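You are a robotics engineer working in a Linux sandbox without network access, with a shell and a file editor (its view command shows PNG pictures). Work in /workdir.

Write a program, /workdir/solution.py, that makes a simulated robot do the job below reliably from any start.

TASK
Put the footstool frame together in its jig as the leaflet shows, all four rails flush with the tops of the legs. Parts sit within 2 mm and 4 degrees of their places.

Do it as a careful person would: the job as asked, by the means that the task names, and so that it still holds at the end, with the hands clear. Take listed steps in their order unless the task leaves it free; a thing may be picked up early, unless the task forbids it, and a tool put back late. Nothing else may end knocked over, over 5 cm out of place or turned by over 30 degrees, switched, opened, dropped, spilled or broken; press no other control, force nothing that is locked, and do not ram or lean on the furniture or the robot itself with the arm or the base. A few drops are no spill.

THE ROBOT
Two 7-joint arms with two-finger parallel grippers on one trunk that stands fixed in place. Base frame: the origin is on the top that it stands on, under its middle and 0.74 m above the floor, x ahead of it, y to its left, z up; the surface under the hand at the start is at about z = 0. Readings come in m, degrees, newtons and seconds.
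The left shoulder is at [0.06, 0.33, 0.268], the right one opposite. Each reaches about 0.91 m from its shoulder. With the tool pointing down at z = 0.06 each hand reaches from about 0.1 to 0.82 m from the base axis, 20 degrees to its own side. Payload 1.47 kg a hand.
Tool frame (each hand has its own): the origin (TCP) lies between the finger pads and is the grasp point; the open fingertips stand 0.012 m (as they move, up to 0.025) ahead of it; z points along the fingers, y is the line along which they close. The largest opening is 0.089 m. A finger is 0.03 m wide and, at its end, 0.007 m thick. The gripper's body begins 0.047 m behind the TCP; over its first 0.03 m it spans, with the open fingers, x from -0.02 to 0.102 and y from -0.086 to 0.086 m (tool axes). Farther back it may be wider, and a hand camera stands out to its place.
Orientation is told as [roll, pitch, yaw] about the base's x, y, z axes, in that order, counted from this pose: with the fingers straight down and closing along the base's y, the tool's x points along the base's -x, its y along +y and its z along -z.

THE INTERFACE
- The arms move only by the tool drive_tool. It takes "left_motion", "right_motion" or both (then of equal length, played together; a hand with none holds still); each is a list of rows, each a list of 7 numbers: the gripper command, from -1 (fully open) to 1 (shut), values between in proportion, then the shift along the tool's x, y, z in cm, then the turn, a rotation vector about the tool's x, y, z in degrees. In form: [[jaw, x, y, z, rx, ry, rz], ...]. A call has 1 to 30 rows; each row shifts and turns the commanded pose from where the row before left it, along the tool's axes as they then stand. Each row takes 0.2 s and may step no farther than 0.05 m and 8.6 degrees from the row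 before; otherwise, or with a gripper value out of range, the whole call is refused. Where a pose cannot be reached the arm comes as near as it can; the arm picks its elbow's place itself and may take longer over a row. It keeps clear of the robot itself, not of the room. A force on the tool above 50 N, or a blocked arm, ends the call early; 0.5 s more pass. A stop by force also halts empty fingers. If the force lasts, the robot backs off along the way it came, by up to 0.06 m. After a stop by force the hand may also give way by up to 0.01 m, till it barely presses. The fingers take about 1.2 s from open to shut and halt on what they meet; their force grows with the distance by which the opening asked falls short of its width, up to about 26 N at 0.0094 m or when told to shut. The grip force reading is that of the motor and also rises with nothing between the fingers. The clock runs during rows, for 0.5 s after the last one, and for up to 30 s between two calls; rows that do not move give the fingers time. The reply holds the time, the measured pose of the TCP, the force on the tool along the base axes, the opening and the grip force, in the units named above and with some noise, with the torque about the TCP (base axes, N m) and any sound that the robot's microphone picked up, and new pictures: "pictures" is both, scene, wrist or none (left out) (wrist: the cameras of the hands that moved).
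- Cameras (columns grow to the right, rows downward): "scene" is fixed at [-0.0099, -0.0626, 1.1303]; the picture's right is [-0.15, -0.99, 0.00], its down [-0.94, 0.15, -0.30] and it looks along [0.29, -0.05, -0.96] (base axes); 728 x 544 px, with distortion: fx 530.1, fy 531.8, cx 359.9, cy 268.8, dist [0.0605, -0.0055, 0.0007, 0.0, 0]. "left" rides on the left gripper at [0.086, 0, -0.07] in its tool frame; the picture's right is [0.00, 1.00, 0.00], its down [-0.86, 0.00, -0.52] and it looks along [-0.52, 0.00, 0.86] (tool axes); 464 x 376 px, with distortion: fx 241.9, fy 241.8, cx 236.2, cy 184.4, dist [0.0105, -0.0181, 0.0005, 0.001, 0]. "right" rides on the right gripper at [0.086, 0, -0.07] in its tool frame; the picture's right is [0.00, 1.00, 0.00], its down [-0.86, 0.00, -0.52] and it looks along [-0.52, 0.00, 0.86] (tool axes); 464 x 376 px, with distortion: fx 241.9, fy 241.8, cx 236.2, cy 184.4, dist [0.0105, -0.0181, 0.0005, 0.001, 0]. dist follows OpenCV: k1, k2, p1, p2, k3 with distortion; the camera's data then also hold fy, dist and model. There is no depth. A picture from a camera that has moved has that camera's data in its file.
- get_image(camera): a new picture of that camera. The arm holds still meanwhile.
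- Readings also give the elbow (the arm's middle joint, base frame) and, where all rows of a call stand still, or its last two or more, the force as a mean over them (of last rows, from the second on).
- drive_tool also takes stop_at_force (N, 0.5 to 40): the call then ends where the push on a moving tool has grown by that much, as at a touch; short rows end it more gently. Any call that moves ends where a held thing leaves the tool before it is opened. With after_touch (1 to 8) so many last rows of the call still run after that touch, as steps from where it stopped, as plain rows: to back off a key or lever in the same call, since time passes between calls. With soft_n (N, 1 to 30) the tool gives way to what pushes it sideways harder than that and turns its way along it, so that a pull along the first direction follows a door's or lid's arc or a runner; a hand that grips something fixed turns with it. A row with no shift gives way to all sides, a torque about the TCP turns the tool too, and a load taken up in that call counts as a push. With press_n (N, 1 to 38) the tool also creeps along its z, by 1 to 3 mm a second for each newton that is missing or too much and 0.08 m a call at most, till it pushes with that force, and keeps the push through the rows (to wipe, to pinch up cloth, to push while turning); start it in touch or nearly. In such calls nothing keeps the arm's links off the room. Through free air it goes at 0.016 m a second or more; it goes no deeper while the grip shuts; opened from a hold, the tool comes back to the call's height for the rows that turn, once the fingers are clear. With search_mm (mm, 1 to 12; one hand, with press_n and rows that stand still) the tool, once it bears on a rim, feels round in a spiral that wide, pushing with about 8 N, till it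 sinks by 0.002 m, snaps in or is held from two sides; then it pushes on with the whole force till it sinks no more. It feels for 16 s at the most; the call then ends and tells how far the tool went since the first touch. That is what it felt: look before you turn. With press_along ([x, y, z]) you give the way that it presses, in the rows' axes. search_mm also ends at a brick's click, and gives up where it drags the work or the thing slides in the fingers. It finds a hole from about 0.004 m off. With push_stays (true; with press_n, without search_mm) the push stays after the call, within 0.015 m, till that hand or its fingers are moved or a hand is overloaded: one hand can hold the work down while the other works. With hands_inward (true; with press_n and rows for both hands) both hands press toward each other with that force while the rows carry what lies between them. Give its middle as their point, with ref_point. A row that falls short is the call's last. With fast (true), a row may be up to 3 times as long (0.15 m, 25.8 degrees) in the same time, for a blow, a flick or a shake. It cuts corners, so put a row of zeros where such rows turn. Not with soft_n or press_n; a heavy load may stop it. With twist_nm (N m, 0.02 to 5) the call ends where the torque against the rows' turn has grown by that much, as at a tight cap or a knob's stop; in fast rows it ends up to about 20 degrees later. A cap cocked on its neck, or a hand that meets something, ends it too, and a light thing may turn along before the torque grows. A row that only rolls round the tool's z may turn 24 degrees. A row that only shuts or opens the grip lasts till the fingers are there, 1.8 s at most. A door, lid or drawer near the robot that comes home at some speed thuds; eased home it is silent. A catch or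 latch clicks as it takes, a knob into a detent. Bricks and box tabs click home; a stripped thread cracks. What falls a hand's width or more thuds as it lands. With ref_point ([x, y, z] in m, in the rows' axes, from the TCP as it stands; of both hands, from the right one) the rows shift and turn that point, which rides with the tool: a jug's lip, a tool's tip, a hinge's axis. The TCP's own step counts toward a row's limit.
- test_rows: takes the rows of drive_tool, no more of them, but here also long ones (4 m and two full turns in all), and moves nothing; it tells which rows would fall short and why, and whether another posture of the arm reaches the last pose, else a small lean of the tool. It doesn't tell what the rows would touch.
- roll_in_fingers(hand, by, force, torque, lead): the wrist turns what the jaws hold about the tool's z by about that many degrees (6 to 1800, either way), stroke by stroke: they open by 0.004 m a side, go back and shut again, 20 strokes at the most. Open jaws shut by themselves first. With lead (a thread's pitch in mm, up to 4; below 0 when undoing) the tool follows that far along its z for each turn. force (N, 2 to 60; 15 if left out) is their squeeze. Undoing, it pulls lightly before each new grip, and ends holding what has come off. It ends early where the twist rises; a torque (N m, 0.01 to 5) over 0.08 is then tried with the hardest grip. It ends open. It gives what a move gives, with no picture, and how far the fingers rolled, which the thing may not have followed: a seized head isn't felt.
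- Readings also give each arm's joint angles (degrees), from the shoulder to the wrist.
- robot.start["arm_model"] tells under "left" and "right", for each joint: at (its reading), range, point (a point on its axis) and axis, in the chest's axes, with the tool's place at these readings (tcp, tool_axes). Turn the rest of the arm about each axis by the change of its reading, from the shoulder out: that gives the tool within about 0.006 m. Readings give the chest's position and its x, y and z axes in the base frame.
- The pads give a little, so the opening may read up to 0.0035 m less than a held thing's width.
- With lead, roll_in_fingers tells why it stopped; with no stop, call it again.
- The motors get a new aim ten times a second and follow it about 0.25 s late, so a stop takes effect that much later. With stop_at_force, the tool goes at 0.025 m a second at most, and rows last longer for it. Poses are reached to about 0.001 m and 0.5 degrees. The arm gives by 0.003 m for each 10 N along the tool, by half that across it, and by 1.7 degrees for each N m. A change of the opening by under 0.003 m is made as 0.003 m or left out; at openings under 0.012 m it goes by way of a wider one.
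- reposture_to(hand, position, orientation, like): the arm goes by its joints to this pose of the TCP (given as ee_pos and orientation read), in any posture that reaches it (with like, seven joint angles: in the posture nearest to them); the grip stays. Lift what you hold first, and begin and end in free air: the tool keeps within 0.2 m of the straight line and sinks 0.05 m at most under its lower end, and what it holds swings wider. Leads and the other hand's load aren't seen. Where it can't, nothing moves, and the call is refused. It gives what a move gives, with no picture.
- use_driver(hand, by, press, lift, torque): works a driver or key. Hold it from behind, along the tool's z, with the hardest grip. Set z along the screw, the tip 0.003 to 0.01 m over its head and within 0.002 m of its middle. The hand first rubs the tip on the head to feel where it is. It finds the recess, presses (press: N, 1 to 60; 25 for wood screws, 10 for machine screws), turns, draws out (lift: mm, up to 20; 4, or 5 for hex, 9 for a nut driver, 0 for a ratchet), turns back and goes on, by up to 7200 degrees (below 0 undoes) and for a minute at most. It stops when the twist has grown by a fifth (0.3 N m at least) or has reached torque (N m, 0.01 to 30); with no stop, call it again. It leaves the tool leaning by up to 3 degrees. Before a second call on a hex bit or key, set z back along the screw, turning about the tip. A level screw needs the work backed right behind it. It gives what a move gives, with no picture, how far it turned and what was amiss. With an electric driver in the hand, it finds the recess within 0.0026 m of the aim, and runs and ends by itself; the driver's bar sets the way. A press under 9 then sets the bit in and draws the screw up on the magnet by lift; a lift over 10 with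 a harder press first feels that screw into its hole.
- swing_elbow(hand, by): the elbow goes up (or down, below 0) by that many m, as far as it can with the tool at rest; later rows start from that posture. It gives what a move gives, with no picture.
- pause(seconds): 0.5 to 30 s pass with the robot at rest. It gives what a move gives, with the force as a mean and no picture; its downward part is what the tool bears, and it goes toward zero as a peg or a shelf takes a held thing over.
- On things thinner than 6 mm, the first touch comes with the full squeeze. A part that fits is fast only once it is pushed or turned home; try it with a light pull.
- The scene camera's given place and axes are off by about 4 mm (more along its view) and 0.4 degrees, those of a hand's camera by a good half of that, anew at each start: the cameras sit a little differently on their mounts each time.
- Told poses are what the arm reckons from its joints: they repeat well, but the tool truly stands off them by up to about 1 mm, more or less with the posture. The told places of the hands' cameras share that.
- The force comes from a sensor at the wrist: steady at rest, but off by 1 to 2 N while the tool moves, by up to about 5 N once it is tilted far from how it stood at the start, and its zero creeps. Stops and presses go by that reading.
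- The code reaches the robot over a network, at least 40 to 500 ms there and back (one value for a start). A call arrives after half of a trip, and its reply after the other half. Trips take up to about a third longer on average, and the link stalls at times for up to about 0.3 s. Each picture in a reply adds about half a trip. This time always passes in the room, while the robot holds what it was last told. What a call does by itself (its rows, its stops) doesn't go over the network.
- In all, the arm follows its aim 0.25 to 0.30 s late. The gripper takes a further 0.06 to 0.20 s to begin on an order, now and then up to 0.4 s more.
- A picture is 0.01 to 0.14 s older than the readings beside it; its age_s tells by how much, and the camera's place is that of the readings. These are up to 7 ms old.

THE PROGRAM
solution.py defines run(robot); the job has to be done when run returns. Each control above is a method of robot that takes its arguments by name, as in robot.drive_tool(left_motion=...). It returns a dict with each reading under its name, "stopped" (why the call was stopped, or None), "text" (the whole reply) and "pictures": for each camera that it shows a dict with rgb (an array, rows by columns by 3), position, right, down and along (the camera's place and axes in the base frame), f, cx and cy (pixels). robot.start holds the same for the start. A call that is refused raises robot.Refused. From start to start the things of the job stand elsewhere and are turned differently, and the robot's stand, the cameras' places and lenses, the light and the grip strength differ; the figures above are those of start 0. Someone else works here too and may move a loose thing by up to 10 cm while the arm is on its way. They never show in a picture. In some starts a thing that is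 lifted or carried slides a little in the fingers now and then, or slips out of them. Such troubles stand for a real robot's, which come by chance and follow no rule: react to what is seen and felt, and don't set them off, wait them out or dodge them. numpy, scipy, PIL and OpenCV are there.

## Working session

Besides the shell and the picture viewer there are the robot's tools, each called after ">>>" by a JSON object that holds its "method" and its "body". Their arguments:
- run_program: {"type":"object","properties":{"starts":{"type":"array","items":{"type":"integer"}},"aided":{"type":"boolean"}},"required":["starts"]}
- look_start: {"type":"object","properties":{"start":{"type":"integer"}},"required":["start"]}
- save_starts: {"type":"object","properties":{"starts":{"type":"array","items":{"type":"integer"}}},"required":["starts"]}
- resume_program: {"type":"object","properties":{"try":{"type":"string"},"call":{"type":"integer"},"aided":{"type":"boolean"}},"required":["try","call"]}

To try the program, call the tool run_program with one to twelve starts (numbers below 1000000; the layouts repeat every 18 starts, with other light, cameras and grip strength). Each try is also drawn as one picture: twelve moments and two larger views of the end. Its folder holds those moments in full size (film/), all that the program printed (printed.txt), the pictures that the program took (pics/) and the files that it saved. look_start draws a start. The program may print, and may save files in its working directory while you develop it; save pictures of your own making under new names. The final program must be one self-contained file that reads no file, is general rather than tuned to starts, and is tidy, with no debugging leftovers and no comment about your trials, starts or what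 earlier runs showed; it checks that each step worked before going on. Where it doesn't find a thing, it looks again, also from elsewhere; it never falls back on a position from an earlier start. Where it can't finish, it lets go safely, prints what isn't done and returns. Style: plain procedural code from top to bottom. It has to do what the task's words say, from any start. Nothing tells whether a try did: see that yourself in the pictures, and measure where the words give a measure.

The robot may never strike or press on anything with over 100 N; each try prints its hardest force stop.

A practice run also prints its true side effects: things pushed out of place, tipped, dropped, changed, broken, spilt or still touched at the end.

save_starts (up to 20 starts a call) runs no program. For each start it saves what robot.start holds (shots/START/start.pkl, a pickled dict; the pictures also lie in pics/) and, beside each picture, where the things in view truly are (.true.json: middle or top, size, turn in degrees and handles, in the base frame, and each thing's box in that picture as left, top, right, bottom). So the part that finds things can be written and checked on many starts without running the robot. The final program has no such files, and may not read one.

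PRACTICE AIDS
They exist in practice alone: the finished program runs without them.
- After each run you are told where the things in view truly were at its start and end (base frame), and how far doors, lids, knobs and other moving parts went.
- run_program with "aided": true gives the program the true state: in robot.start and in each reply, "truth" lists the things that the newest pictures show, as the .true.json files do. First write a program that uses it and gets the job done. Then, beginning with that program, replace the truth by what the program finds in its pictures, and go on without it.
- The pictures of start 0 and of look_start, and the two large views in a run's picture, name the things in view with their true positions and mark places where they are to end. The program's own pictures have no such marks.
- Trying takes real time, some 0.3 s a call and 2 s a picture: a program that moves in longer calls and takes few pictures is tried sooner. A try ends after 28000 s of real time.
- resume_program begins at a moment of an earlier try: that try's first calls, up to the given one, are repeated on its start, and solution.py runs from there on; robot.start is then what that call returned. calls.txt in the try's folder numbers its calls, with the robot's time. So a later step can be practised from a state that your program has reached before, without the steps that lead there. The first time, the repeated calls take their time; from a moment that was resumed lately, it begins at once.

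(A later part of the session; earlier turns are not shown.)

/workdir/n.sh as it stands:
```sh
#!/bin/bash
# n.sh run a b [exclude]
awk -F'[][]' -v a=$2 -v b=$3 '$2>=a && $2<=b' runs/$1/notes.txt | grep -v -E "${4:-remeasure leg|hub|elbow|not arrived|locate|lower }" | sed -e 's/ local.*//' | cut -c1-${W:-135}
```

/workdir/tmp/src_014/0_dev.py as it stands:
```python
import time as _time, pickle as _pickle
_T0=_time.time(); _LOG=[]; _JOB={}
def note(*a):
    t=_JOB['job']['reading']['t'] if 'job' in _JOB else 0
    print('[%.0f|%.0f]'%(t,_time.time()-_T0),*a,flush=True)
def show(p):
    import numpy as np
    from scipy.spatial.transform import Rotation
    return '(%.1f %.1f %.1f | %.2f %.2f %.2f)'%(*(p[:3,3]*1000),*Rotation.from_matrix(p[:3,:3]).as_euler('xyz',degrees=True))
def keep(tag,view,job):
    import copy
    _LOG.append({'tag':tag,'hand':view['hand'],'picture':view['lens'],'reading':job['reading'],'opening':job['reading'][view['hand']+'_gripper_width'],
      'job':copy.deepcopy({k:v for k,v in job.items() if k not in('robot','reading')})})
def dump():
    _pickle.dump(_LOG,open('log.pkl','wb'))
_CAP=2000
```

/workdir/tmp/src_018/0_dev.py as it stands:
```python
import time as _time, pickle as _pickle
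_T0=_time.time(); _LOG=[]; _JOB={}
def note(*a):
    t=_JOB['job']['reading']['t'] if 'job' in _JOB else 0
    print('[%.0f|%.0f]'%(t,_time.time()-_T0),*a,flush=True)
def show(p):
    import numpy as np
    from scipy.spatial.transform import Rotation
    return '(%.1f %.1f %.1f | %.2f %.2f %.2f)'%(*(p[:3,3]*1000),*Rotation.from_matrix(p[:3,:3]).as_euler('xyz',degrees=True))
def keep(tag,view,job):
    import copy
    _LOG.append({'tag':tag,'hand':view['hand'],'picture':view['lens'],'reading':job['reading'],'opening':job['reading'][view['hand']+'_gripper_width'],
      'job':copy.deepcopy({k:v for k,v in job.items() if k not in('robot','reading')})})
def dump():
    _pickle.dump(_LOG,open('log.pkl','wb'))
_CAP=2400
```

```bash
cd /workdir; cat src/3_vision.py
```

```text
# ---------------------------------------------------------------- pictures

MOUNT = shift(0.086, 0, -0.07) @ turn(Z, 90) @ turn(X, -31.14)
SHADE_AND_HUES = np.float32([[1 / 3, 1 / 3, 1 / 3], [2, -2, 0], [0, 1.3, -1.3]]).T


def make_view(job, hand, picture, opening):
    """A hand camera's picture with its pose and the pixels that the hand itself leaves free."""
    told = shift(*picture["position"])
    told[:3, :3] = Rotation.from_matrix(np.transpose([picture[key] for key in ("right", "down", "along")])).as_matrix()
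    rgb = cv2.GaussianBlur(picture["rgb"].astype(np.float32), (0, 0), 0.6)
    tones = np.log(rgb + 10) @ SHADE_AND_HUES
    tones[..., 1:] = cv2.GaussianBlur(tones[..., 1:], (0, 0), 0.8)
    view = {"hand": hand, "lens": picture, "tool": told @ inv(MOUNT), "camera": told @ job["camera_error"][hand],
            "rgb": rgb, "tones": tones, "fingers": finger_boxes(opening), "free": np.zeros(rgb.shape[:2], np.uint8)}
    view["free"][4:-16, 4:-4] = 1
    for bounds in view["fingers"]:
        corners = project(view, moved(view["tool"], skin(bounds[None], 0.01) * [1.1, 1, 1.05]))
        cv2.fillConvexPoly(view["free"], cv2.convexHull(corners.clip(-2000, 2000).astype(np.int32)), 0)
    field = edge_field(tones) * view["free"]
    view["edges"] = cv2.GaussianBlur(np.float32(np.dstack([field.real, field.imag])), (0, 0), 1.0)
    return view


def project(view, points):
    local = moved(inv(view["camera"]), points)
    depth = np.maximum(local[..., 2], 1e-3)
    x, y, lens = local[..., 0] / depth, local[..., 1] / depth, view["lens"]
    k1, k2, p1, p2 = lens["dist"][:4]
    square = np.minimum(x * x + y * y, 3)
    gain = 1 + k1 * square + k2 * square ** 2 + 2 * np.clip(p1 * y + p2 * x, -0.01, 0.01)
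    return np.stack([lens["f"] * (x * gain + p2 * square) + lens["cx"],
                     lens["fy"] * (y * gain + p1 * square) + lens["cy"]], -1)


def sample(image, pixels, mode=cv2.INTER_LINEAR):
    return cv2.remap(image, pixels.clip(-9, 9999).astype(np.float32), None, mode)


def as_complex(vectors):
    return vectors[..., 0] + 1j * vectors[..., 1]


def edge_field(tones):
    """For each pixel the edge's normal as a squared complex number, about 1 long where the edge is clear."""
    gx, gy = (cv2.Sobel(tones, cv2.CV_32F, dx, 1 - dx, scale=1 / 8) for dx in (1, 0))
    energy = (gx * gx + gy * gy).sum(2)
    return ((gx + 1j * gy) ** 2).sum(2) / (0.5 * energy + cv2.GaussianBlur(energy, (0, 0), 2) + 0.025 ** 2)


# ---------------------------------------------------------------- fitting edges

def edge_points(kind, index):
    """Some edge points of a shape, their tangents, and the numbers of the edges that they lie on."""
    return [SHAPES[kind][key][index] for key in ("points", "tangents", "edge")]


def in_sight(view, kind, pose):
    pixels = project(view, moved(pose, SHAPES[kind]["points"][::7]))
    return ((pixels > 0) & (pixels < view["free"].shape[::-1])).all(1).any()


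def hidden(points, eye, pose, boxes, margin):
    """Which points a body hides from the eye."""
    local = moved(inv(pose), points)[:, None]
    rays = moved(inv(pose), eye[None]) - local + 1e-12
    a, b = (boxes[:, 0] - margin - local) / rays, (boxes[:, 1] + margin - local) / rays
    enter, leave = np.minimum(a, b).max(2), np.maximum(a, b).min(2)
    return ((enter < leave) & (leave > 0) & (enter < 1)).any(1)


def visible_edges(view, kind, pose, others):
    """Index, pixel and pixel step along the edge of each edge point in sight."""
    shape, eye = SHAPES[kind], view["camera"][:3, 3]
    points = moved(pose, shape["points"])
    pixels = project(view, points)
    index = np.nonzero(((pixels > 5) & (pixels < np.subtract(view["free"].shape[::-1], (6, 18)))).all(1))[0]
    bodies = [(pose, shape["boxes"], -5e-5), (view["tool"], view["fingers"], 0.0003)]
    for body in bodies + [(at, SHAPES[other]["boxes"], 0.002) for other, at in others]:
        index = index[~hidden(points[index], eye, *body)]
    strides = project(view, points[index] + 0.005 * shape["tangents"][index] @ pose[:3, :3].T) - pixels[index]
    return index, as_complex(pixels[index]), as_complex(strides)


def clear_edges(view, kind, pose, others):
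    """The edge points in sight that have no other edge close beside them, with their normals in the picture."""
    index, pixels, strides = visible_edges(view, kind, pose, others)
    along = strides / (np.abs(strides) + 1e-9)
    offsets = (pixels[None] - pixels[:, None]) / along[:, None]
    edge = SHAPES[kind]["edge"][index]
    crowded = ((np.abs(offsets.imag) < 2.2) & (np.abs(offsets.real) < 0.7 * np.abs(strides))
               & (np.abs((along[None] / along[:, None]).real) > 0.85) & (edge[None] != edge[:, None]))
    keep = ~crowded.any(1) & (np.abs(strides) > 0.7)
    if kind == "jig":
        keep &= SHAPES[kind]["points"][index, 2] > JIG_TOP - 1e-4
    return index[keep], pixels[keep], 1j * along[keep]


def find_edges(view, pixels, normals, reach):
    """Along each normal, the offset of the best edge nearby, its contrast, and which side is the brighter."""
    offsets = np.arange(-reach - 1.5, reach + 1.6, 0.5)
    profile = 0
    for aside in (-0.8, 0, 0.8):
        spots = pixels[:, None] + normals[:, None] * (offsets + 1j * aside)
        profile = profile + sample(view["rgb"], np.dstack([spots.real, spots.imag]), cv2.INTER_CUBIC) / 3
    slope = profile[:, 2:] - profile[:, :-2]
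    contrast = np.linalg.norm(slope @ (SHADE_AND_HUES * [1.7, 1.3, 1.3]), axis=2) / (profile.mean((1, 2))[:, None] + 25)
    before, here, after = contrast[:, :-2], contrast[:, 1:-1], contrast[:, 2:]
    peaks = np.where((here >= before) & (here > after), here, 0)
    best = np.arange(len(pixels)), (np.sqrt(peaks) * np.exp(-0.7 * (offsets[2:-2] / reach) ** 2)).argmax(1)
    fine = 0.25 * (before - after)[best] / np.minimum((before - 2 * here + after)[best], -1e-9)
    return offsets[2:-2][best[1]] + fine.clip(-0.5, 0.5), peaks[best], np.sign(slope[:, 1:-1].sum(2)[best])


def agreement(view, points, tangents):
    """How well the picture's edges run along the tangents at the points, from -1 to 1."""
    pixels = project(view, points)
    along = as_complex(project(view, points + 0.002 * tangents) - pixels) + 1e-9
    return -(as_complex(sample(view["edges"], pixels)) * (np.abs(along) / along) ** 2).real


def match_scores(views, kind, poses, stride=2):
    """For each of a stack of poses near one another, how well the edges that face the cameras match the pictures."""
    if len(poses) > 150:
        return in_batches(lambda some: match_scores(views, kind, some, stride), poses, 150)
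    points, tangents, edges = edge_points(kind, slice(None, None, stride))
    outwards = SHAPES[kind]["outwards"][::stride]
    weights, scores = np.bincount(edges)[edges] ** -0.4, np.zeros(len(poses))
    for view in views:
        if in_sight(view, kind, poses[0]):
            facing = (outwards * (moved(inv(poses), view["camera"][None, :3, 3]) - points)).max(2) > 0
            along = tangents @ np.swapaxes(poses[:, :3, :3], 1, 2)
            scores += (facing * agreement(view, moved(poses, points), along)) @ weights
    return scores


def best_match(views, kind, poses):
    return poses[match_scores(views, kind, poses).argmax()]


def fit_edges(views, bodies, move, spreads, others=(), reaches=(3, 2, 1.5)):
    """Fit values, expected within their spreads of zero, so that the bodies, moved by move(view, values), lie on
    the pictures' edges. Returns the values, the share of edge points that found an edge, and how many are in sight.
    One more value, fitted along, is how far blur pushes every edge toward its brighter side."""
    spreads = np.append(spreads, 0.2)
    scaled, share, count = np.zeros(len(spreads)), 0.0, 0
    nudges = np.vstack([np.zeros(len(spreads)), 1e-3 * np.eye(len(spreads))[:-1]])
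    for reach in reaches:
        slopes, gaps, trusts, edges = [], [], [], []
        for view in views:
            if not any(in_sight(view, *body) for body in bodies):
                continue
            moves = np.array([move(view, values[:-1]) for values in (scaled + nudges) * spreads])
            for number, (kind, pose) in enumerate(bodies):
                rest = [(other, moves[0] @ at) for other, at in bodies if at is not pose]
                index, pixels, normals = clear_edges(view, kind, moves[0] @ pose, rest + list(others))
                if len(index) < 8:
                    continue
                offsets, contrast, brighter = find_edges(view, pixels, normals, reach)
                across = (as_complex(project(view, moved(moves @ pose, SHAPES[kind]["points"][index]))) / normals).real
                slopes.append(np.column_stack([(across[1:] - across[0]).T / 1e-3, brighter * spreads[-1]]))
                gaps.append(offsets - brighter * spreads[-1] * scaled[-1])
                trusts.append(np.clip(contrast / 0.04 - 0.7, 0, 1))
                edges.append(SHAPES[kind]["edge"][index] + 100 * number)
        if not slopes:
            return np.zeros(len(spreads) - 1), 0.0, 0
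        slopes, gaps, trusts, edges = map(np.concatenate, (slopes, gaps, trusts, edges))
        step = np.zeros(len(spreads))
        for width in reach * np.array([1, 0.7, 0.5, 0.35, 0.3, 0.3]):
            weights = trusts / (1 + ((gaps - slopes @ step) / width) ** 2) ** 2
            step = np.linalg.solve(slopes.T @ (slopes * weights[:, None]) + np.eye(len(step)),
                                   slopes.T @ (weights * gaps) - scaled)
        scaled += step
        share = np.average(trusts * (np.abs(gaps - slopes @ step) < 0.8), weights=np.bincount(edges)[edges] ** -0.4)
        count = len(gaps)
    return (scaled * spreads)[:-1], share, count


def evidence(view, kind, pose):
    """How much the edges in sight speak for a pose, a short edge counting nearly as much as a long one."""
    index = visible_edges(view, kind, pose, [])[0]
    if len(index) == 0:
        return 0.0
    points, tangents, edges = edge_points(kind, index)
    scores = agreement(view, moved(pose, points[None]), tangents @ pose[:3, :3].T)[0]
    return (scores - 0.2) @ np.bincount(edges)[edges] ** -0.6


def foreign(view, kind, pose):
    """The share of the pixels within a part's outline that differ in hue from the rest."""
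    covered = np.zeros_like(view["free"])
    for bounds in SHAPES[kind]["boxes"]:
        corners = project(view, moved(pose, skin(bounds[None], 1)))
        cv2.fillConvexPoly(covered, cv2.convexHull(corners.clip(-2000, 2000).astype(np.int32)), 1)
    hues = view["tones"][cv2.erode(covered * view["free"], np.ones((5, 5))) > 0][:, 1:]
    return np.clip(np.linalg.norm(hues - np.median(hues, axis=0), axis=1) / 0.1 - 1, 0, 1).mean() if len(hues) else 1.0


def about(frame, values):
    """A small move, told in a frame, as it acts in the base frame."""
    return frame @ twist(values) @ inv(frame)


def refine(views, kind, pose, spreads, others=(), reaches=(3, 2, 1.5), frame=None):
    """A pose fitted to the pictures, with its share and count of edge points. The spreads hold in the frame given,
    or else along the base's axes at the pose."""
    frame = shift(*pose[:3, 3]) if frame is None else frame
    values, share, count = fit_edges(views, [(kind, pose)], lambda _, change: about(frame, change),
                                     spreads, others, reaches)
    return about(frame, values) @ pose, share, count


ON_TABLE = (0.005, 0.005, 0.0005, 0.05, 0.05, 4)


def best_shift(views, bodies, others, shifts):
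    """The shift that best puts the bodies' edges in sight on those of the pictures; near edges count most."""
    scores = np.zeros(len(shifts))
    for view, (kind, pose) in itertools.product(views, bodies):
        index = clear_edges(view, kind, pose, [body for body in bodies if body[1] is not pose] + others)[0]
        if len(index):
            points, tangents, edges = edge_points(kind, index)
            points = moved(pose, points)
            weights = np.bincount(edges)[edges] ** -0.4 / np.linalg.norm(points - view["camera"][:3, 3], axis=1)
            scores += agreement(view, points + shifts[:, None], tangents @ pose[:3, :3].T) @ weights
    return shift(*shifts[scores.argmax()])


def locate(job, view, but):
    """Correct a view's pose so that the jig and what sits in it, but for one part, appear at their known places."""
    fixed = [("jig", job["jig"])]
    fixed += [(part["kind"], part["pose"]) for part in parts_in(job, "seated") if part is not but]
    others = [(part["kind"], part["pose"]) for part in parts_in(job, "loose") + [but]]
    shifts = np.array(list(itertools.product(steps(0.003, 0.0005), steps(0.003, 0.0005), steps(0.001, 0.001))))
    rough = best_shift([view], fixed, others, shifts)
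    values, share, count = fit_edges([view], fixed, lambda _, change: inv(about(view["tool"], change)) @ rough,
                                     (0.001, 0.001, 0.001, 0.15, 0.15, 0.15), others)
    note('locate', show(inv(view["tool"]) @ inv(rough) @ view["tool"] @ twist(values)), round(share, 2), count)  # dev
    if share > 0.45 and count > 40:
        correction = inv(rough) @ about(view["tool"], values)
        view["tool"], view["camera"] = correction @ view["tool"], correction @ view["camera"]
    return share > 0.45 and count > 40


def bodies_of(job, but):
    """Kind and pose of all known things that may hide the given one."""
    bodies = [(kind, job[kind]) for kind in ("jig", "leaflet") if job[kind] is not None and kind != but]
    return bodies + [(part["kind"], part["pose"]) for part in job["parts"]
                     if part is not but and part["state"] != "lost"]


# ---------------------------------------------------------------- finding things on the table

CELL = 0.003


def level_map(views, height, area, channels=slice(3)):
    """The edges of all views drawn onto a level plane, where only those at that height agree."""
    xs, ys = (np.arange(low, high, CELL) for low, high in area.T)
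    grid = np.dstack(np.broadcast_arrays(xs[None], ys[:, None], height))
    total, weight = 0, 0.5
    for view in views:
        pixels = project(view, grid)
        free = cv2.erode(sample(view["free"], pixels, cv2.INTER_NEAREST), np.ones((3, 3)))
        trust = free * np.minimum(1, 0.5 / np.linalg.norm(grid - view["camera"][:3, 3], axis=2)) ** 3
        total = total + edge_field(sample(view["tones"], pixels)[..., channels]) * trust
        weight = weight + trust
    return (total / weight).astype(np.complex64)


def guesses(field, area, kind, rest, yaws, count, side=1):
    """The poses at which the outline of a shape's top (side 1) or bottom (side -1) best matches a level map."""
    shape = SHAPES[kind]
    points, tangents = moved(rest, shape["points"]), shape["tangents"] @ rest[:3, :3].T
    top = side * points[:, 2] > (side * points[:, 2]).max() - 1e-4
    weights = np.bincount(shape["edge"][top])[shape["edge"][top]] ** -0.4
    size = [fft.next_fast_len(length + 75) for length in field.shape]
    spectrum = fft.fft2(field, size)
    best, best_yaw = np.zeros(field.shape, np.float32), np.zeros(field.shape)
    for yaw in yaws:
        spin = np.exp(1j * np.radians(yaw))
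        cells = np.round(as_complex(points[top]) * spin / CELL)
        pattern = np.zeros(size, np.complex64)
        np.add.at(pattern, (cells.imag.astype(int), cells.real.astype(int)),
                  (1j * as_complex(tangents[top]) * spin) ** 2 * weights / weights.sum())
        score = fft.ifft2(spectrum * fft.fft2(pattern).conj()).real[:len(field), :field.shape[1]]
        best_yaw[score > best] = yaw
        best = np.maximum(best, score)
    rows, columns = np.nonzero((best == cv2.dilate(best, np.ones((7, 7)))) & (best > 0.1))
    order = np.argsort(-best[rows, columns])[:count]
    return [shift(*(area[0] + CELL * np.array([column, row]))) @ turn(Z, best_yaw[row, column]) @ rest
            for row, column in zip(rows[order], columns[order])]


def find_jig(job, views):
    """Find the jig, and with it how each camera sits on its mount."""
    def move(view, values):
        error = values[6:12] if view["hand"] == "left" else values[12:]
        return inv(about(view["camera"], error)) @ about(guess, values)

    spreads = ON_TABLE + (0.002, 0.002, 0.003, 0.2, 0.2, 0.25) * 2
    for guess in guesses(level_map(views, JIG_TOP, TABLE), TABLE, "jig", np.eye(4), np.arange(-90, 90, 2.5), 3):
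        values, share, count = fit_edges(views, [("jig", guess)], move, spreads, reaches=(4, 3, 2, 1.5))
        if share > 0.6 and count > 500:
            job["jig"] = guess @ twist(values)
            job["camera_error"] = {"left": twist(values[6:12]), "right": twist(values[12:])}
            for view in views:
                view["camera"] = view["camera"] @ job["camera_error"][view["hand"]]
            note('jig', show(job["jig"]), round(share, 2), *map(show, job["camera_error"].values()))  # dev
            return


def find_leaflet(views):
    """The leaflet's board, from its lower edge and then its two sloping sides."""
    field, rest = level_map(views, 0.005, TABLE, slice(1, 3)), shift(z=0.005) @ turn(Y, LEAFLET_LEAN)
    slides = np.array([shift(x, y) @ turn(Z, yaw) @ rest for y in steps(0.09, 0.004)
                       for x in steps(0.003, 0.003) for yaw in steps(0.7, 0.7)])
    fits = [refine(views, "leaflet", best_match(views, "leaflet", guess @ slides), ON_TABLE)
            for guess in guesses(field, TABLE, "leaflet", np.eye(4), np.arange(-40, 41, 1.5), 5, side=-1)]
    pose, share, count = max(fits, key=lambda fit: fit[1] ** 2 * fit[2], default=(None, 0, 0))
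    note('leaflet', show(pose), round(share, 2), count)  # dev
    return pose if share > 0.6 and count > 150 else None


BEHIND_LEAFLET = box((0, 0.2), (-0.2, 0.2), (-0.1, 0.3))[None]


def steps(limit, step):
    """Values from -limit to limit, the smallest first."""
    return sorted(np.arange(-round(limit / step), round(limit / step) + 1) * step, key=abs)


def unexplained(view, bodies):
    """The view without the edges of the known things."""
    known = np.zeros_like(view["free"])
    for kind, pose in bodies:
        if kind == "leaflet":
            corners = project(view, moved(pose, SHAPES[kind]["points"]))
            cv2.fillConvexPoly(known, cv2.convexHull(corners.clip(-2000, 2000).astype(np.int32)), 1)
        _, pixels, along = visible_edges(view, kind, pose, [body for body in bodies if body[1] is not pose])
        ends = np.stack([pixels - 0.6 * along, pixels + 0.6 * along], 1)
        cv2.polylines(known, np.dstack([ends.real, ends.imag]).round().astype(np.int32), False, 1)
    free = view["free"] * (1 - cv2.dilate(known, np.ones((5, 5))))
    return dict(view, free=free, edges=view["edges"] * free[..., None])


def straight_edges(view):
    """The straight edges of a picture, each as the rays from the camera through its two ends."""
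    found, lens = [np.array([[[0, 0], [99, 0]]], np.float32)], view["lens"]
    for tones, gain in zip(np.moveaxis(view["tones"], 2, 0), (90, 250, 250)):
        grey = np.uint8(np.clip(128 + gain * (tones - np.median(tones)), 0, 255))
        lines = cv2.createLineSegmentDetector().detect(grey)[0]
        found += [] if lines is None else [lines.reshape(-1, 2, 2)]
    ends = np.concatenate(found)
    free = sample(view["free"], np.linspace(ends[:, 0], ends[:, 1], 9), cv2.INTER_NEAREST).mean(0)
    matrix = np.array([[lens["f"], 0, lens["cx"]], [0, lens["fy"], lens["cy"]], [0, 0, 1]])
    flat = cv2.undistortPoints(ends.reshape(-1, 1, 2), matrix, np.array(lens["dist"])).reshape(-1, 2, 2)
    rays = np.dstack([flat, np.ones((len(flat), 2))]) @ view["camera"][:3, :3].T
    return rays[(free > 0.5) & (np.linalg.norm(ends[:, 1] - ends[:, 0], axis=1) > 16)]


def crossed_edges(eyes, rays):
    """Ends of the lines over the table that a straight edge of one picture and one of another may both show."""
    planes = [np.cross(ends[:, 0], ends[:, 1]) for ends in rays]
    planes = [normals / np.linalg.norm(normals, axis=1, keepdims=True) for normals in planes]
    hits = [eyes[a] + rays[a][:, None] * ((planes[b] @ (eyes[b] - eyes[a]))[:, None]
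                                          / (np.einsum("iek,jk->ije", rays[a], planes[b]) + 1e-12))[..., None]
            for a, b in ((0, 1), (1, 0))]
    ends = np.concatenate([hits[0], np.swapaxes(hits[1], 0, 1)], 2)
    over_table = ((ends > [*TABLE[0], -0.005]) & (ends < [*TABLE[1], 0.26])).all((2, 3)) & (ends[..., 2].max(2) > 0.006)
    ends = ends[over_table & (np.abs(planes[0] @ planes[1].T) < 0.97)]
    order = np.einsum("nek,nk->ne", ends, ends[:, 1] - ends[:, 0]).argsort(1)
    ends = np.take_along_axis(ends, order[..., None], 1)[order[:, 0] // 2 != order[:, 1] // 2]
    shared, whole = (np.linalg.norm(ends[:, a] - ends[:, b], axis=1) for a, b in ((1, 2), (0, 3)))
    return ends[(shared > 0.03) & (shared > 0.4 * whole) & (whole > 0.06) & (whole < 0.3)][:, [0, 3]]


def lines_in_space(job, views, count):
    """Frames with x along the straight edges over the table on which the views agree best."""
    edges = [(view["camera"][:3, 3], straight_edges(view)) for view in views]
    ends = np.concatenate([crossed_edges(*zip(a, b)) for a, b in itertools.combinations(edges, 2)])
    ends = ends[np.abs(ends[..., 1] - job["jig"][1, 3] + 0.08).max(1) < 0.69]
    for arm in job["arms"].values():
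        ends = ends[np.linalg.norm(ends.mean(1)[:, :2] - arm["points"][0, :2], axis=1) > 0.08][:32000]
    if len(ends) == 0:
        return
    points, lengths = np.linspace(ends[:, 0], ends[:, 1], 10, axis=1), np.linalg.norm(ends[:, 1] - ends[:, 0], axis=1)
    along = (ends[:, 1] - ends[:, 0]) / lengths[:, None]
    seen = sum(agreement(view, points, along[:, None]).mean(1) for view in views)
    shown = sum(sample(view["free"], project(view, points), cv2.INTER_NEAREST).mean(1) for view in views)
    scores = seen / (shown + 3) * lengths ** 0.25
    for _ in range(count):
        best = scores.argmax()
        frame = shift(*ends[best].mean(0))
        frame[:3, :3] = Rotation.align_vectors(along[[best]], X[None])[0].as_matrix()
        local = moved(inv(frame), ends)
        scores[(np.linalg.norm(local[..., 1:], axis=2).max(1) < 0.009) & (np.abs(local[..., 0].mean(1)) < 0.1)] = -1
        yield frame


LENGTHWISE = {"leg": (turn(Y, 90), turn(Y, -90)), "long": (np.eye(4), turn(X, 180)), "short": (np.eye(4), turn(X, 180))}


def fits_in(kind, poses, bodies):
    """Which poses keep a part over the table and out of the known things."""
    cloud = moved(poses, skin(SHAPES[kind]["bounds"][None] + [[0.004], [-0.004]], 0.02))
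    free = cloud[..., 2].min(-1) > -0.001
    for other, at in bodies:
        boxes = BEHIND_LEAFLET if other == "leaflet" else SHAPES[other]["boxes"]
        free &= inside(boxes, moved(inv(at), cloud)).mean(-1) < 0.04
    return free


def parts_on_line(views, kinds, line, bodies):
    """The likely kinds and poses of a part that has one of its long edges on a line."""
    found = []
    for kind in kinds:
        lying = LENGTHWISE[kind]
        _, wide, high = size_along(kind, lying[0][:3, :3].T) / 2
        rolls = np.array([line @ turn(X, roll) @ shift(0, side * wide, high) for roll in range(0, 360, 10)
                          for side in ((1,) if kind == "leg" else (1, -1))])
        scores = np.max([match_scores(views, kind, rolls @ way, 5) for way in lying], axis=0)
        scores[moved(rolls @ lying[0], SHAPES[kind]["points"][::5])[..., 2].min(1) < -0.02] = -1
        poses = np.array([roll @ shift(slide) @ way for roll in rolls[np.argsort(-scores)[:2]] for way in lying
                          for slide in steps(0.075, 0.003)])
        scores = match_scores(views, kind, poses, 3) * fits_in(kind, poses, bodies)
        found.append((scores.max(), kind, poses[scores.argmax()]))
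    return [(kind, pose) for score, kind, pose in found if score > 0.55 * max(1, *(rival[0] for rival in found))]


def best_slide(views, kind, pose):
    """The pose slid along the part, and perhaps turned over, to where it matches best."""
    lying = LENGTHWISE[kind]
    return best_match(views, kind, np.array([pose @ inv(lying[0]) @ shift(slide) @ way
                                             for way in lying for slide in steps(0.021, 0.0015)]))


def settled(views, kind, pose, bodies):
    """A guess at a part's pose fitted to the views, and how well it then shows. If it shows about as well resting
    on the table, it is taken to do so."""
    pose, share, _ = refine(views, kind, pose, (0.004, 0.004, 0.004, 4, 4, 4), bodies, (4, 3, 2))
    if share < 0.3:
        return 0.0, kind, pose
    pose, share, count = refine(views, kind, best_slide(views, kind, pose), (0.002, 0.002, 0.002, 2, 2, 2), bodies)
    level = squared(pose)
    level[2, 3] = size_along(kind, level[2, :3]) / 2
    if np.linalg.norm(moved(level - pose, SHAPES[kind]["points"]), axis=1).max() < 0.015:
        level = refine(views, kind, level, ON_TABLE, bodies, (5, 3, 2))[0]
        if kind != "leg":
            level = best_slide(views, kind, level)
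        level, level_share, _ = refine(views, kind, level, ON_TABLE, bodies)
        if level_share > share - 0.04:
            pose, share = level, level_share
    return share * count / (count + 40), kind, pose


def wood_of(views, pose):
    """Which rail's wood shows along a rail at this pose: against the table, oak is yellow and walnut red."""
    hues = []
    for view in views:
        pixels = project(view, moved(pose, np.linspace(-0.09 * X, 0.09 * X, 30)))[None]
        tones = sample(view["tones"], pixels)[sample(view["free"], pixels, cv2.INTER_NEAREST) > 0]
        hues += list((tones - np.median(view["tones"][::4, ::4][view["free"][::4, ::4] > 0], axis=0)) @ [0, -1, 1])
    return "long" if hues and np.median(hues) > -0.11 else "short"


def missing_kinds(job):
    return [kind for kind in COUNT if sum(part["kind"] == kind for part in job["parts"]) < COUNT[kind]]


def find_parts(job, views):
    """Add the missing parts to the job's, however they stand, lie or lean, the plainest first."""
    known = None
    while missing_kinds(job) and known != len(job["parts"]):
        known, bodies = len(job["parts"]), bodies_of(job, None)
        rest = [unexplained(view, bodies) for view in views]
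        tries = [guess for line in lines_in_space(job, rest, 24)
                 for guess in parts_on_line(rest, missing_kinds(job), line, bodies)]
        if "leg" in missing_kinds(job):
            tops, standing = level_map(rest, LEG_HEIGHT, TABLE), shift(z=LEG_HEIGHT / 2)
            tries += [("leg", pose) for pose in guesses(tops, TABLE, "leg", standing, range(0, 90, 6), 8)]
        fits = [settled(views, kind, pose, bodies) for k, (kind, pose) in enumerate(tries)
                if not any(other == kind and close(at, pose, 0.004, 8) for other, at in tries[:k])]
        fits = sorted((fit for fit in fits if fit[1] in ("leg", wood_of(views, fit[2]))), key=lambda fit: -fit[0])
        for share, kind, pose in fits:
            plain = share > max(0.48, fits[0][0] - 0.15)
            if plain and kind in missing_kinds(job) and fits_in(kind, pose, bodies_of(job, None)):
                job["parts"].append({"kind": kind, "pose": pose, "state": "loose"})
                note('found', kind, show(pose), round(share, 2))  # dev
```

```bash
cd /workdir; ./n.sh 027_start324 394 551 "hub|elbow|not arrived" | head -120; grep -n "remeasure long (-7" runs/027_start324/notes.txt | head -40
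```

```text
[394] locate (-2.2 -1.0 1.9 | 0.07 0.03 -0.05) 0.95 201
[394] remeasure leg (-75.7 -105.3 86.8 | 0.02 -0.04 0.06) 0.0 0
[394] remeasure leg (-75.4 105.0 86.8 | 0.01 0.01 -90.20) 0.95 110
[394] home? leg 0.4 [-0.35  0.   -0.  ]
[394] proud leg -0.2
[394] MOVE right long (287.0 -263.3 18.4 | -0.03 -0.05 -2.37) (40.0 -0.0 12.9 | 180.00 0.00 -0.00) 6.4 0.023 []
[403] reposture left [ -7.1 -38.5 -12.9 117.   -8.2 100.3  11.4]
[413] recheck short (-2.6 -1.7 -0.1 | -0.02 0.01 -0.14) 0.78 181
[413] recheck short (0.8 1.5 -0.0 | 0.00 0.00 0.00) 0.83 88
[413] recheck long (-1.3 -0.8 0.1 | 0.01 0.02 0.01) 0.97 130
[419] recheck long (-0.3 -0.2 0.1 | 0.01 -0.01 0.01) 0.91 78
[422] gripped 0.012 22.8 (-40.6 0.3 12.0 | 179.94 -0.20 0.29) [0.4 0.  0. ]
[433] grip (0.4 0.1 0.9 | -0.00 1.11 -0.01) 0.68
[436] grip (-0.0 0.1 0.3 | -0.00 0.34 -0.04) 0.78
[436] locate (1.6 -0.2 1.3 | -0.09 -0.18 0.01) 0.78 355
[436] remeasure leg (-75.1 104.8 86.8 | -0.01 0.02 -90.41) 0.68 34
[436] line up (2.1 -0.1 64.2 | -0.10 -0.85 0.11) target (-75.5 -0.2 144.0 | 0.02 0.02 89.90)
[440] grip (0.0 0.0 -0.1 | -0.00 0.12 -0.04) 0.79
[440] locate (1.5 -0.5 1.1 | -0.12 -0.11 -0.04) 0.82 260
[440] remeasure leg (-75.3 105.0 86.8 | 0.01 0.01 -90.36) 0.79 46
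[440] line up (-0.0 0.3 42.3 | 0.20 0.02 0.19) target (-75.5 -0.2 144.0 | 0.02 0.02 89.90)
[443]    there (-0.2 -1.0 -0.6 | 0.20 0.02 0.19)
[446] lower 9.4 -> -0.6 [-0.1  0.1 -0.6] [0.0, 0.03, 0.0]
[446] TAP long 0.036 0 -0.6 [ 0.5  -0.02]
[447] grip (0.0 0.0 -0.0 | -0.00 0.08 -0.03) 0.81
[447] line up (0.2 -0.8 28.7 | 0.19 0.01 0.22) target (-75.5 -0.2 144.0 | 0.02 0.02 89.90)
[453]    there (-0.3 0.0 0.5 | -0.21 0.11 -0.27)
[454] lower 2.1 -> -0.6 [ 0.   0.3 -0.7] [-0.02, 0.0, 0.05]
[457] lower 6.8 -> 2.3 [-0.4 -0.2  0.8] [-0.09, -0.02, 0.0]
[460] locate (1.3 -0.5 0.5 | -0.03 -0.11 -0.03) 0.85 203
[460] remeasure leg (-75.3 104.9 86.7 | 0.01 0.05 -90.10) 0.86 94
[460] remeasure long (-75.4 -1.1 144.0 | 0.02 0.02 89.89) 0.77 52
[460] true up [-0.   -0.84 -0.  ]
[466] locate (1.8 -0.4 0.6 | -0.04 -0.08 -0.02) 0.82 199
[466] remeasure leg (-75.3 104.9 86.7 | -0.01 0.06 -90.11) 0.83 93
[466] remeasure long (-75.4 -0.3 143.9 | 0.02 0.03 89.83) 0.8 52
[475] locate (1.6 -0.6 0.7 | -0.14 -0.15 0.01) 0.81 405
[475] remeasure leg (-75.1 104.8 86.6 | -0.01 0.04 -90.01) 0.7 75
[475] remeasure long (-75.6 -0.1 144.0 | 0.01 0.05 89.86) 0.88 106
[475] proud long 0.2
[475] home? long 0.7 [0.   0.14 0.  ]
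[475] proud long 0.2
[475] MOVE right long (359.7 -544.9 17.9 | -0.02 -0.01 -0.75) (40.0 -0.0 12.9 | 180.00 0.00 -0.00) 9.7 0.032 []
[486] recheck short (0.3 2.6 0.1 | 0.01 0.01 0.45) 0.86 103
[486] recheck long (-0.8 -0.8 0.2 | 0.01 0.03 0.04) 0.88 130
[493] recheck long (-0.5 -0.2 0.1 | 0.01 -0.01 -0.01) 0.9 80
[496] gripped 0.012 23.1 (-40.4 0.8 13.0 | -179.56 -0.19 0.02) [ 0.5 -0.1 -0.1]
[510] grip (0.5 0.1 0.4 | -0.00 0.96 0.01) 0.84
[512] grip (0.0 0.0 0.3 | -0.00 0.21 -0.00) 0.8
[512] locate (1.2 -0.2 0.1 | -0.04 -0.12 0.03) 0.77 389
[512] remeasure leg (74.9 104.5 86.8 | 0.01 0.01 -0.09) 0.89 33
[512] line up (1.0 1.0 66.6 | -0.30 -0.99 -0.06) target (75.0 0.0 144.0 | 0.02 0.02 90.00)
[517] grip (-0.1 -0.0 -0.0 | -0.00 0.04 0.01) 0.81
[517] locate (1.1 -0.1 0.2 | -0.02 -0.12 -0.00) 0.76 287
[517] remeasure leg (75.0 104.7 86.9 | -0.00 0.02 0.14) 0.73 48
[517] line up (-0.4 0.2 42.8 | -0.06 -0.15 -0.02) target (75.0 -0.1 144.0 | 0.02 0.02 89.99)
[520]    there (-0.5 0.0 0.5 | -0.06 0.25 0.08)
[522] lower 8.8 -> 0.3 [ 0.2  0.1 -0.6] [0.01, 0.01, 0.04]
[522] TAP long 0.036 0 0.3 [ 0.5  -0.03]
[524] grip (-0.1 0.0 0.6 | -0.00 0.22 0.00) 0.85
[524] line up (-0.3 -0.2 30.6 | -0.06 0.25 0.09) target (75.0 -0.1 144.0 | 0.02 0.02 89.99)
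[529]    there (-0.1 -0.4 -0.0 | 0.04 0.25 0.09)
[530] lower 1.9 -> 0.1 [ 0.   0.1 -0.9] [0.02, 0.01, 0.02]
[533] lower 7.0 -> 4.0 [ 0.2 -0.3 -0.2] [0.08, 0.03, 0.0]
[536] locate (1.0 0.1 1.0 | 0.04 -0.03 0.05) 0.77 199
[536] remeasure leg (75.0 104.7 86.7 | 0.04 0.01 0.02) 0.72 83
[536] remeasure long (75.2 -1.1 144.0 | 0.02 0.02 90.03) 0.64 52
[536] true up [-0.   -0.91 -0.  ]
[542] locate (1.1 0.0 0.9 | 0.05 -0.04 0.02) 0.81 209
[542] remeasure leg (75.0 104.6 86.6 | 0.09 -0.01 -0.08) 0.79 91
[542] remeasure long (75.2 -0.4 144.0 | 0.02 0.03 90.00) 0.66 54
[551] locate (1.0 0.1 0.6 | 0.01 -0.07 0.02) 0.84 485
[551] remeasure leg (75.1 104.6 86.6 | 0.06 -0.01 -0.11) 0.84 77
[551] remeasure long (75.1 -0.2 144.0 | 0.01 0.04 89.92) 0.85 106
[551] proud long 0.4
[551] home? long 0.2 [-0.   -0.01 -0.  ]
[551] proud long 0.4
[551] MOVE right short (393.6 -315.9 18.5 | -0.00 0.00 171.34) (-28.0 0.0 12.9 | 180.00 0.00 180.00) 5.7 0.032 []
17:[99] remeasure long (-74.0 2.6 143.4 | 0.02 0.01 90.07) 0.19 1561
168:[460] remeasure long (-75.4 -1.1 144.0 | 0.02 0.02 89.89) 0.77 52
172:[466] remeasure long (-75.4 -0.3 143.9 | 0.02 0.03 89.83) 0.8 52
175:[475] remeasure long (-75.6 -0.1 144.0 | 0.01 0.05 89.86) 0.88 106
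436:[970] remeasure long (-72.5 4.7 143.9 | 0.19 0.06 90.00) 0.67 1002
470:[1072] remeasure long (-72.3 4.6 144.5 | 0.29 0.07 90.02) 0.52 2830
507:[1236] remeasure long (-72.7 5.2 145.0 | 0.24 -0.04 89.93) 0.67 1280
531:[1348] remeasure long (-72.8 5.3 145.3 | 0.28 0.02 89.93) 0.63 2303
566:[1512] remeasure long (-75.4 4.9 144.8 | 0.02 0.00 90.02) 0.76 1254
591:[1616] remeasure long (-75.4 4.8 145.1 | 0.07 0.06 90.00) 0.71 2281
629:[1782] remeasure long (-75.5 4.9 144.5 | 0.04 -0.03 90.02) 0.75 1251
654:[1891] remeasure long (-75.6 4.9 144.7 | 0.08 0.02 90.01) 0.7 2274
690:[2058] remeasure long (-74.9 3.0 143.6 | -0.00 0.01 89.66) 0.22 1103
731:[2139] remeasure long (-75.6 -2.1 143.9 | 0.02 0.02 90.02) 0.84 53
735:[2146] remeasure long (-75.6 -1.2 143.9 | 0.01 0.03 90.00) 0.83 52
739:[2153] remeasure long (-75.6 -0.3 143.8 | 0.01 0.04 89.99) 0.7 51
743:[2159] remeasure long (-75.7 -1.1 143.8 | 0.01 0.04 89.86) 0.83 53
747:[2166] remeasure long (-75.6 -0.5 143.7 | 0.01 0.04 89.84) 0.63 52
750:[2174] remeasure long (-75.6 -0.1 143.8 | 0.01 0.08 90.01) 0.78 104
907:[2517] remeasure long (-75.4 -0.1 144.5 | 0.03 0.03 89.93) 0.88 958
```

```bash
cd /workdir; cat src/1_base.py; cat lib.py; cat src/0_dev.py src/6_dev.py
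```

```text
"""Assemble the footstool frame: legs into the jig, then the long rails, then the short rails.

Lengths are in metres, poses are 4x4 matrices in the base frame. Everything is found with the
hand cameras by fitting the edges of box models to the pictures.
"""
import itertools

import cv2
import numpy as np
from scipy import fft, ndimage
from scipy.spatial.transform import Rotation

HANDS = ("left", "right")
X, Y, Z = np.eye(3)
OPEN, SHUT = 0.0888, 0.003

LEG_WIDTH, LEG_HEIGHT, SLOT = 0.040, 0.150, 0.0131
RAIL_THICK, RAIL_HEIGHT = 0.012, 0.036
RAIL_LENGTH = {"long": 0.274, "short": 0.214}
NOTCH_AT = {"long": 0.105, "short": 0.075}
JIG_TOP, POCKET_FLOOR, POCKET = 0.026, 0.012, 0.0412
FRAME_TOP = POCKET_FLOOR + LEG_HEIGHT
COUNT = {"leg": 4, "long": 2, "short": 2}
TABLE = np.array([[-0.06, -0.8], [0.78, 0.8]])
NAMES = {"leg": "legs", "long": "long rails", "short": "short rails"}


# ---------------------------------------------------------------- poses and shapes

def shift(x=0.0, y=0.0, z=0.0):
    pose = np.eye(4)
    pose[:3, 3] = x, y, z
    return pose


def turn(axis, degrees):
    pose = np.eye(4)
    pose[:3, :3] = Rotation.from_rotvec(np.asarray(axis) * degrees, degrees=True).as_matrix()
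    return pose


def twist(values):
    """A small shift in metres and turn in degrees as a pose."""
    pose = shift(*values[:3])
    pose[:3, :3] = Rotation.from_rotvec(values[3:6], degrees=True).as_matrix()
    return pose


def inv(pose):
    return np.linalg.inv(pose)


def moved(pose, points):
    """The points in the parent frame of a pose, or of each pose of a stack."""
    return points @ np.swapaxes(pose[..., :3, :3], -1, -2) + pose[..., None, :3, 3]


def raised(pose, by):
    return shift(z=by) @ pose


def rotation_between(a, b):
    """Rotation vector in degrees from pose a to pose b, in the axes of a."""
    return Rotation.from_matrix(a[:3, :3].T @ b[:3, :3]).as_rotvec(degrees=True)


def apart(a, b):
    """Distance and angle in degrees between two poses."""
    return np.linalg.norm(a[:3, 3] - b[:3, 3]), np.linalg.norm(rotation_between(a, b))


def close(a, b, distance, degrees):
    return bool(np.all(np.less(apart(a, b), (distance, degrees))))


def squared(pose):
    """The pose turned about its origin by the least that brings one of its axes upright."""
    up = pose[:3, np.abs(pose[2, :3]).argmax()]
    level = pose.copy()
    level[:3, :3] = Rotation.align_vectors(Z[None], np.sign(up[2]) * up[None])[0].as_matrix() @ pose[:3, :3]
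    return level


def between(a, b, step, degrees):
    """Evenly spaced poses after a, up to and including b."""
    distance, angle = apart(a, b)
    count = max(1, int(np.ceil(max(distance / step, angle / degrees) - 1e-6)))
    share = np.arange(1, count + 1)[:, None] / count
    poses = np.tile(np.eye(4), (count, 1, 1))
    poses[:, :3, :3] = a[:3, :3] @ Rotation.from_rotvec(share * rotation_between(a, b), degrees=True).as_matrix()
    poses[:, :3, 3] = a[:3, 3] + share * (b[:3, 3] - a[:3, 3])
    return poses


def in_batches(function, stack, size):
    """The function's results for a long stack, worked out a few at a time to spare memory."""
    return np.concatenate([function(stack[first:first + size]) for first in range(0, len(stack), size)])


DOWN = turn(Y, 180)


def box(xs, ys, zs):
    return np.sort(np.array([xs, ys, zs], float).T, axis=0)


def inside(boxes, points):
    points = points[..., None, :]
    return ((points > boxes[:, 0]) & (points < boxes[:, 1])).all(-1).any(-1)


def skin(boxes, spacing):
    """Points on the surface of a union of boxes."""
    points = []
    for low, high in boxes:
        axes = [np.linspace(a, b, int(np.ceil((b - a) / spacing)) + 1) for a, b in zip(low, high)]
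        points.append(np.stack(np.meshgrid(*axes), -1).reshape(-1, 3))
    points = np.vstack(points)
    return points[~inside(boxes + [[[1e-5], [-1e-5]]], points)]


def make_shape(boxes, spacing):
    """A union of boxes with sample points along its edges."""
    boxes = np.array(boxes)
    cuts = [np.unique(boxes[:, :, k].round(6)) for k in range(3)]
    points, tangents, outwards, edges = [], [], [], []
    for k in range(3):
        u, v = (k + 1) % 3, (k + 2) % 3
        corners = np.array([a * np.eye(3)[u] + b * np.eye(3)[v] for a in (-1, 1) for b in (-1, 1)])
        for (start, end), a, b in itertools.product(zip(cuts[k], cuts[k][1:]), cuts[u], cuts[v]):
            middle = np.zeros(3)
            middle[[k, u, v]] = (start + end) / 2, a, b
            filled = inside(boxes, middle + 1e-4 * corners)
            if filled.sum() in (1, 3):
                count = max(4, int((end - start) / spacing))
                for along in np.linspace(start + 0.002, end - 0.002, count):
                    middle[k] = along
                    points.append(middle.copy())
                    tangents.append(np.eye(3)[k])
                    outwards.append(-corners[filled].sum(0))
                    edges.append((k, a, b))
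    bounds = np.array([boxes[:, 0].min(0), boxes[:, 1].max(0)])
    return {"boxes": boxes, "bounds": bounds, "points": np.array(points), "tangents": np.array(tangents),
            "outwards": np.array(outwards), "edge": np.unique(edges, axis=0, return_inverse=True)[1].ravel()}


def leg_shape():
    side, top = LEG_WIDTH / 2, LEG_HEIGHT / 2
    prongs = [box((a * SLOT / 2, a * side), (b * SLOT / 2, b * side), (-top, top)) for a in (-1, 1) for b in (-1, 1)]
    return make_shape([box((-side, side), (-side, side), (-top, top - RAIL_HEIGHT))] + prongs, 0.005)


def rail_shape(kind):
    """A rail as it sits in the frame: long ones with the notches up, short ones with them down."""
    end, notch, top = RAIL_LENGTH[kind] / 2, NOTCH_AT[kind], RAIL_HEIGHT / 2
    thick = (-RAIL_THICK / 2, RAIL_THICK / 2)
    spine = box((-end, end), thick, (0, -top if kind == "long" else top))
    spans = [(-end, -notch - SLOT / 2), (SLOT / 2 - notch, notch - SLOT / 2), (notch + SLOT / 2, end)]
    return make_shape([spine] + [box(span, thick, (-top, top)) for span in spans], 0.005)


def jig_shape():
    def strips(end, pocket):
        return [(-end, -pocket - POCKET / 2), (POCKET / 2 - pocket, pocket - POCKET / 2), (pocket + POCKET / 2, end)]
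    xs, ys = (-0.12, 0.12), (-0.15, 0.15)
    boxes = [box(xs, ys, (0, POCKET_FLOOR))]
    boxes += [box(strip, ys, (0, JIG_TOP)) for strip in strips(0.12, NOTCH_AT["short"])]
    boxes += [box(xs, strip, (0, JIG_TOP)) for strip in strips(0.15, NOTCH_AT["long"])]
    return make_shape(boxes, 0.005)


SHAPES = {"leg": leg_shape(), "long": rail_shape("long"), "short": rail_shape("short"), "jig": jig_shape(),
          "leaflet": make_shape([box((0, 0.003), (-0.21, 0.21), (0, 0.305))], 0.01)}
LEAFLET_LEAN = 30
LEAFLET_FOOT = box((0, 0.19), (-0.21, 0.21), (-0.005, 0.0))


def fingertip(opening):
    """How far the fingertips stand ahead of the TCP."""
    return np.sqrt(0.055 ** 2 - (opening / 2 - 0.0095) ** 2) - 0.030


def finger_boxes(opening):
    tip, pad = fingertip(opening), opening / 2
    sections = [(0.015, 0.0, 0.007, 0.0, 0.009), (0.015, 0.0, 0.013, 0.009, 0.045),
                (0.019, -0.001, 0.022, 0.045, 0.058), (0.019, -0.006, 0.046, 0.058, 0.095)]
    return np.array([box((-half, half), (side * (pad + near), side * (pad + far)), (tip - low, tip - high))
                     for side in (-1, 1) for half, near, far, low, high in sections])


PALM = np.array([box((-0.030, 0.030), (-0.052, 0.052), (-0.080, -0.047)),
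                 box((-0.055, 0.045), (-0.055, 0.055), (-0.150, -0.080)),
                 box((0.040, 0.104), (-0.015, 0.015), (-0.125, -0.052))])
import os
os.environ['OMP_NUM_THREADS']=os.environ['OPENBLAS_NUM_THREADS']='1'
for f in ('0_dev','1_base','2_arm','3_vision','4_plan','5_task'):
    if os.path.exists(f'/workdir/src/{f}.py'): exec(compile(open(f'/workdir/src/{f}.py').read(),f,'exec'))
from data import *
import warnings; warnings.filterwarnings("ignore","Gimbal")
import time as _time, pickle as _pickle
_T0=_time.time(); _LOG=[]; _JOB={}; _NOTES=[]
def note(*a):
    t=_JOB['job']['reading']['t'] if 'job' in _JOB else 0
    _NOTES.append(' '.join(['[%.0f]'%t,*map(str,a)]))
    if 'job' not in _JOB: print(*a)
def show(p):
    import numpy as np
    from scipy.spatial.transform import Rotation
    return '(%.1f %.1f %.1f | %.2f %.2f %.2f)'%(*(p[:3,3]*1000),*Rotation.from_matrix(p[:3,:3]).as_euler('xyz',degrees=True))
def keep(view,job,reply):
    import copy,sys
    tag=sys._getframe(2).f_code.co_name
    _LOG.append({'tag':tag,'hand':view['hand'],'picture':view['lens'],'reading':job['reading'],'opening':job['reading'][view['hand']+'_gripper_width'],
      'truth':reply.get('truth'),'job':copy.deepcopy({k:v for k,v in job.items() if k not in('robot','reading')})})
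def dump():
    _pickle.dump(_LOG,open('log.pkl','wb'));open('notes.txt','w').write('\n'.join(_NOTES)+'\n')
    print({k:sum(k in n for n in _NOTES) for k in ('MOVE','FAILED','DROPPED','PRESS','TAP','CAP')},round(_time.time()-_T0))
_CAP=6000


_run=run
def run(robot):
    try: _run(robot)
    finally: dump()
```

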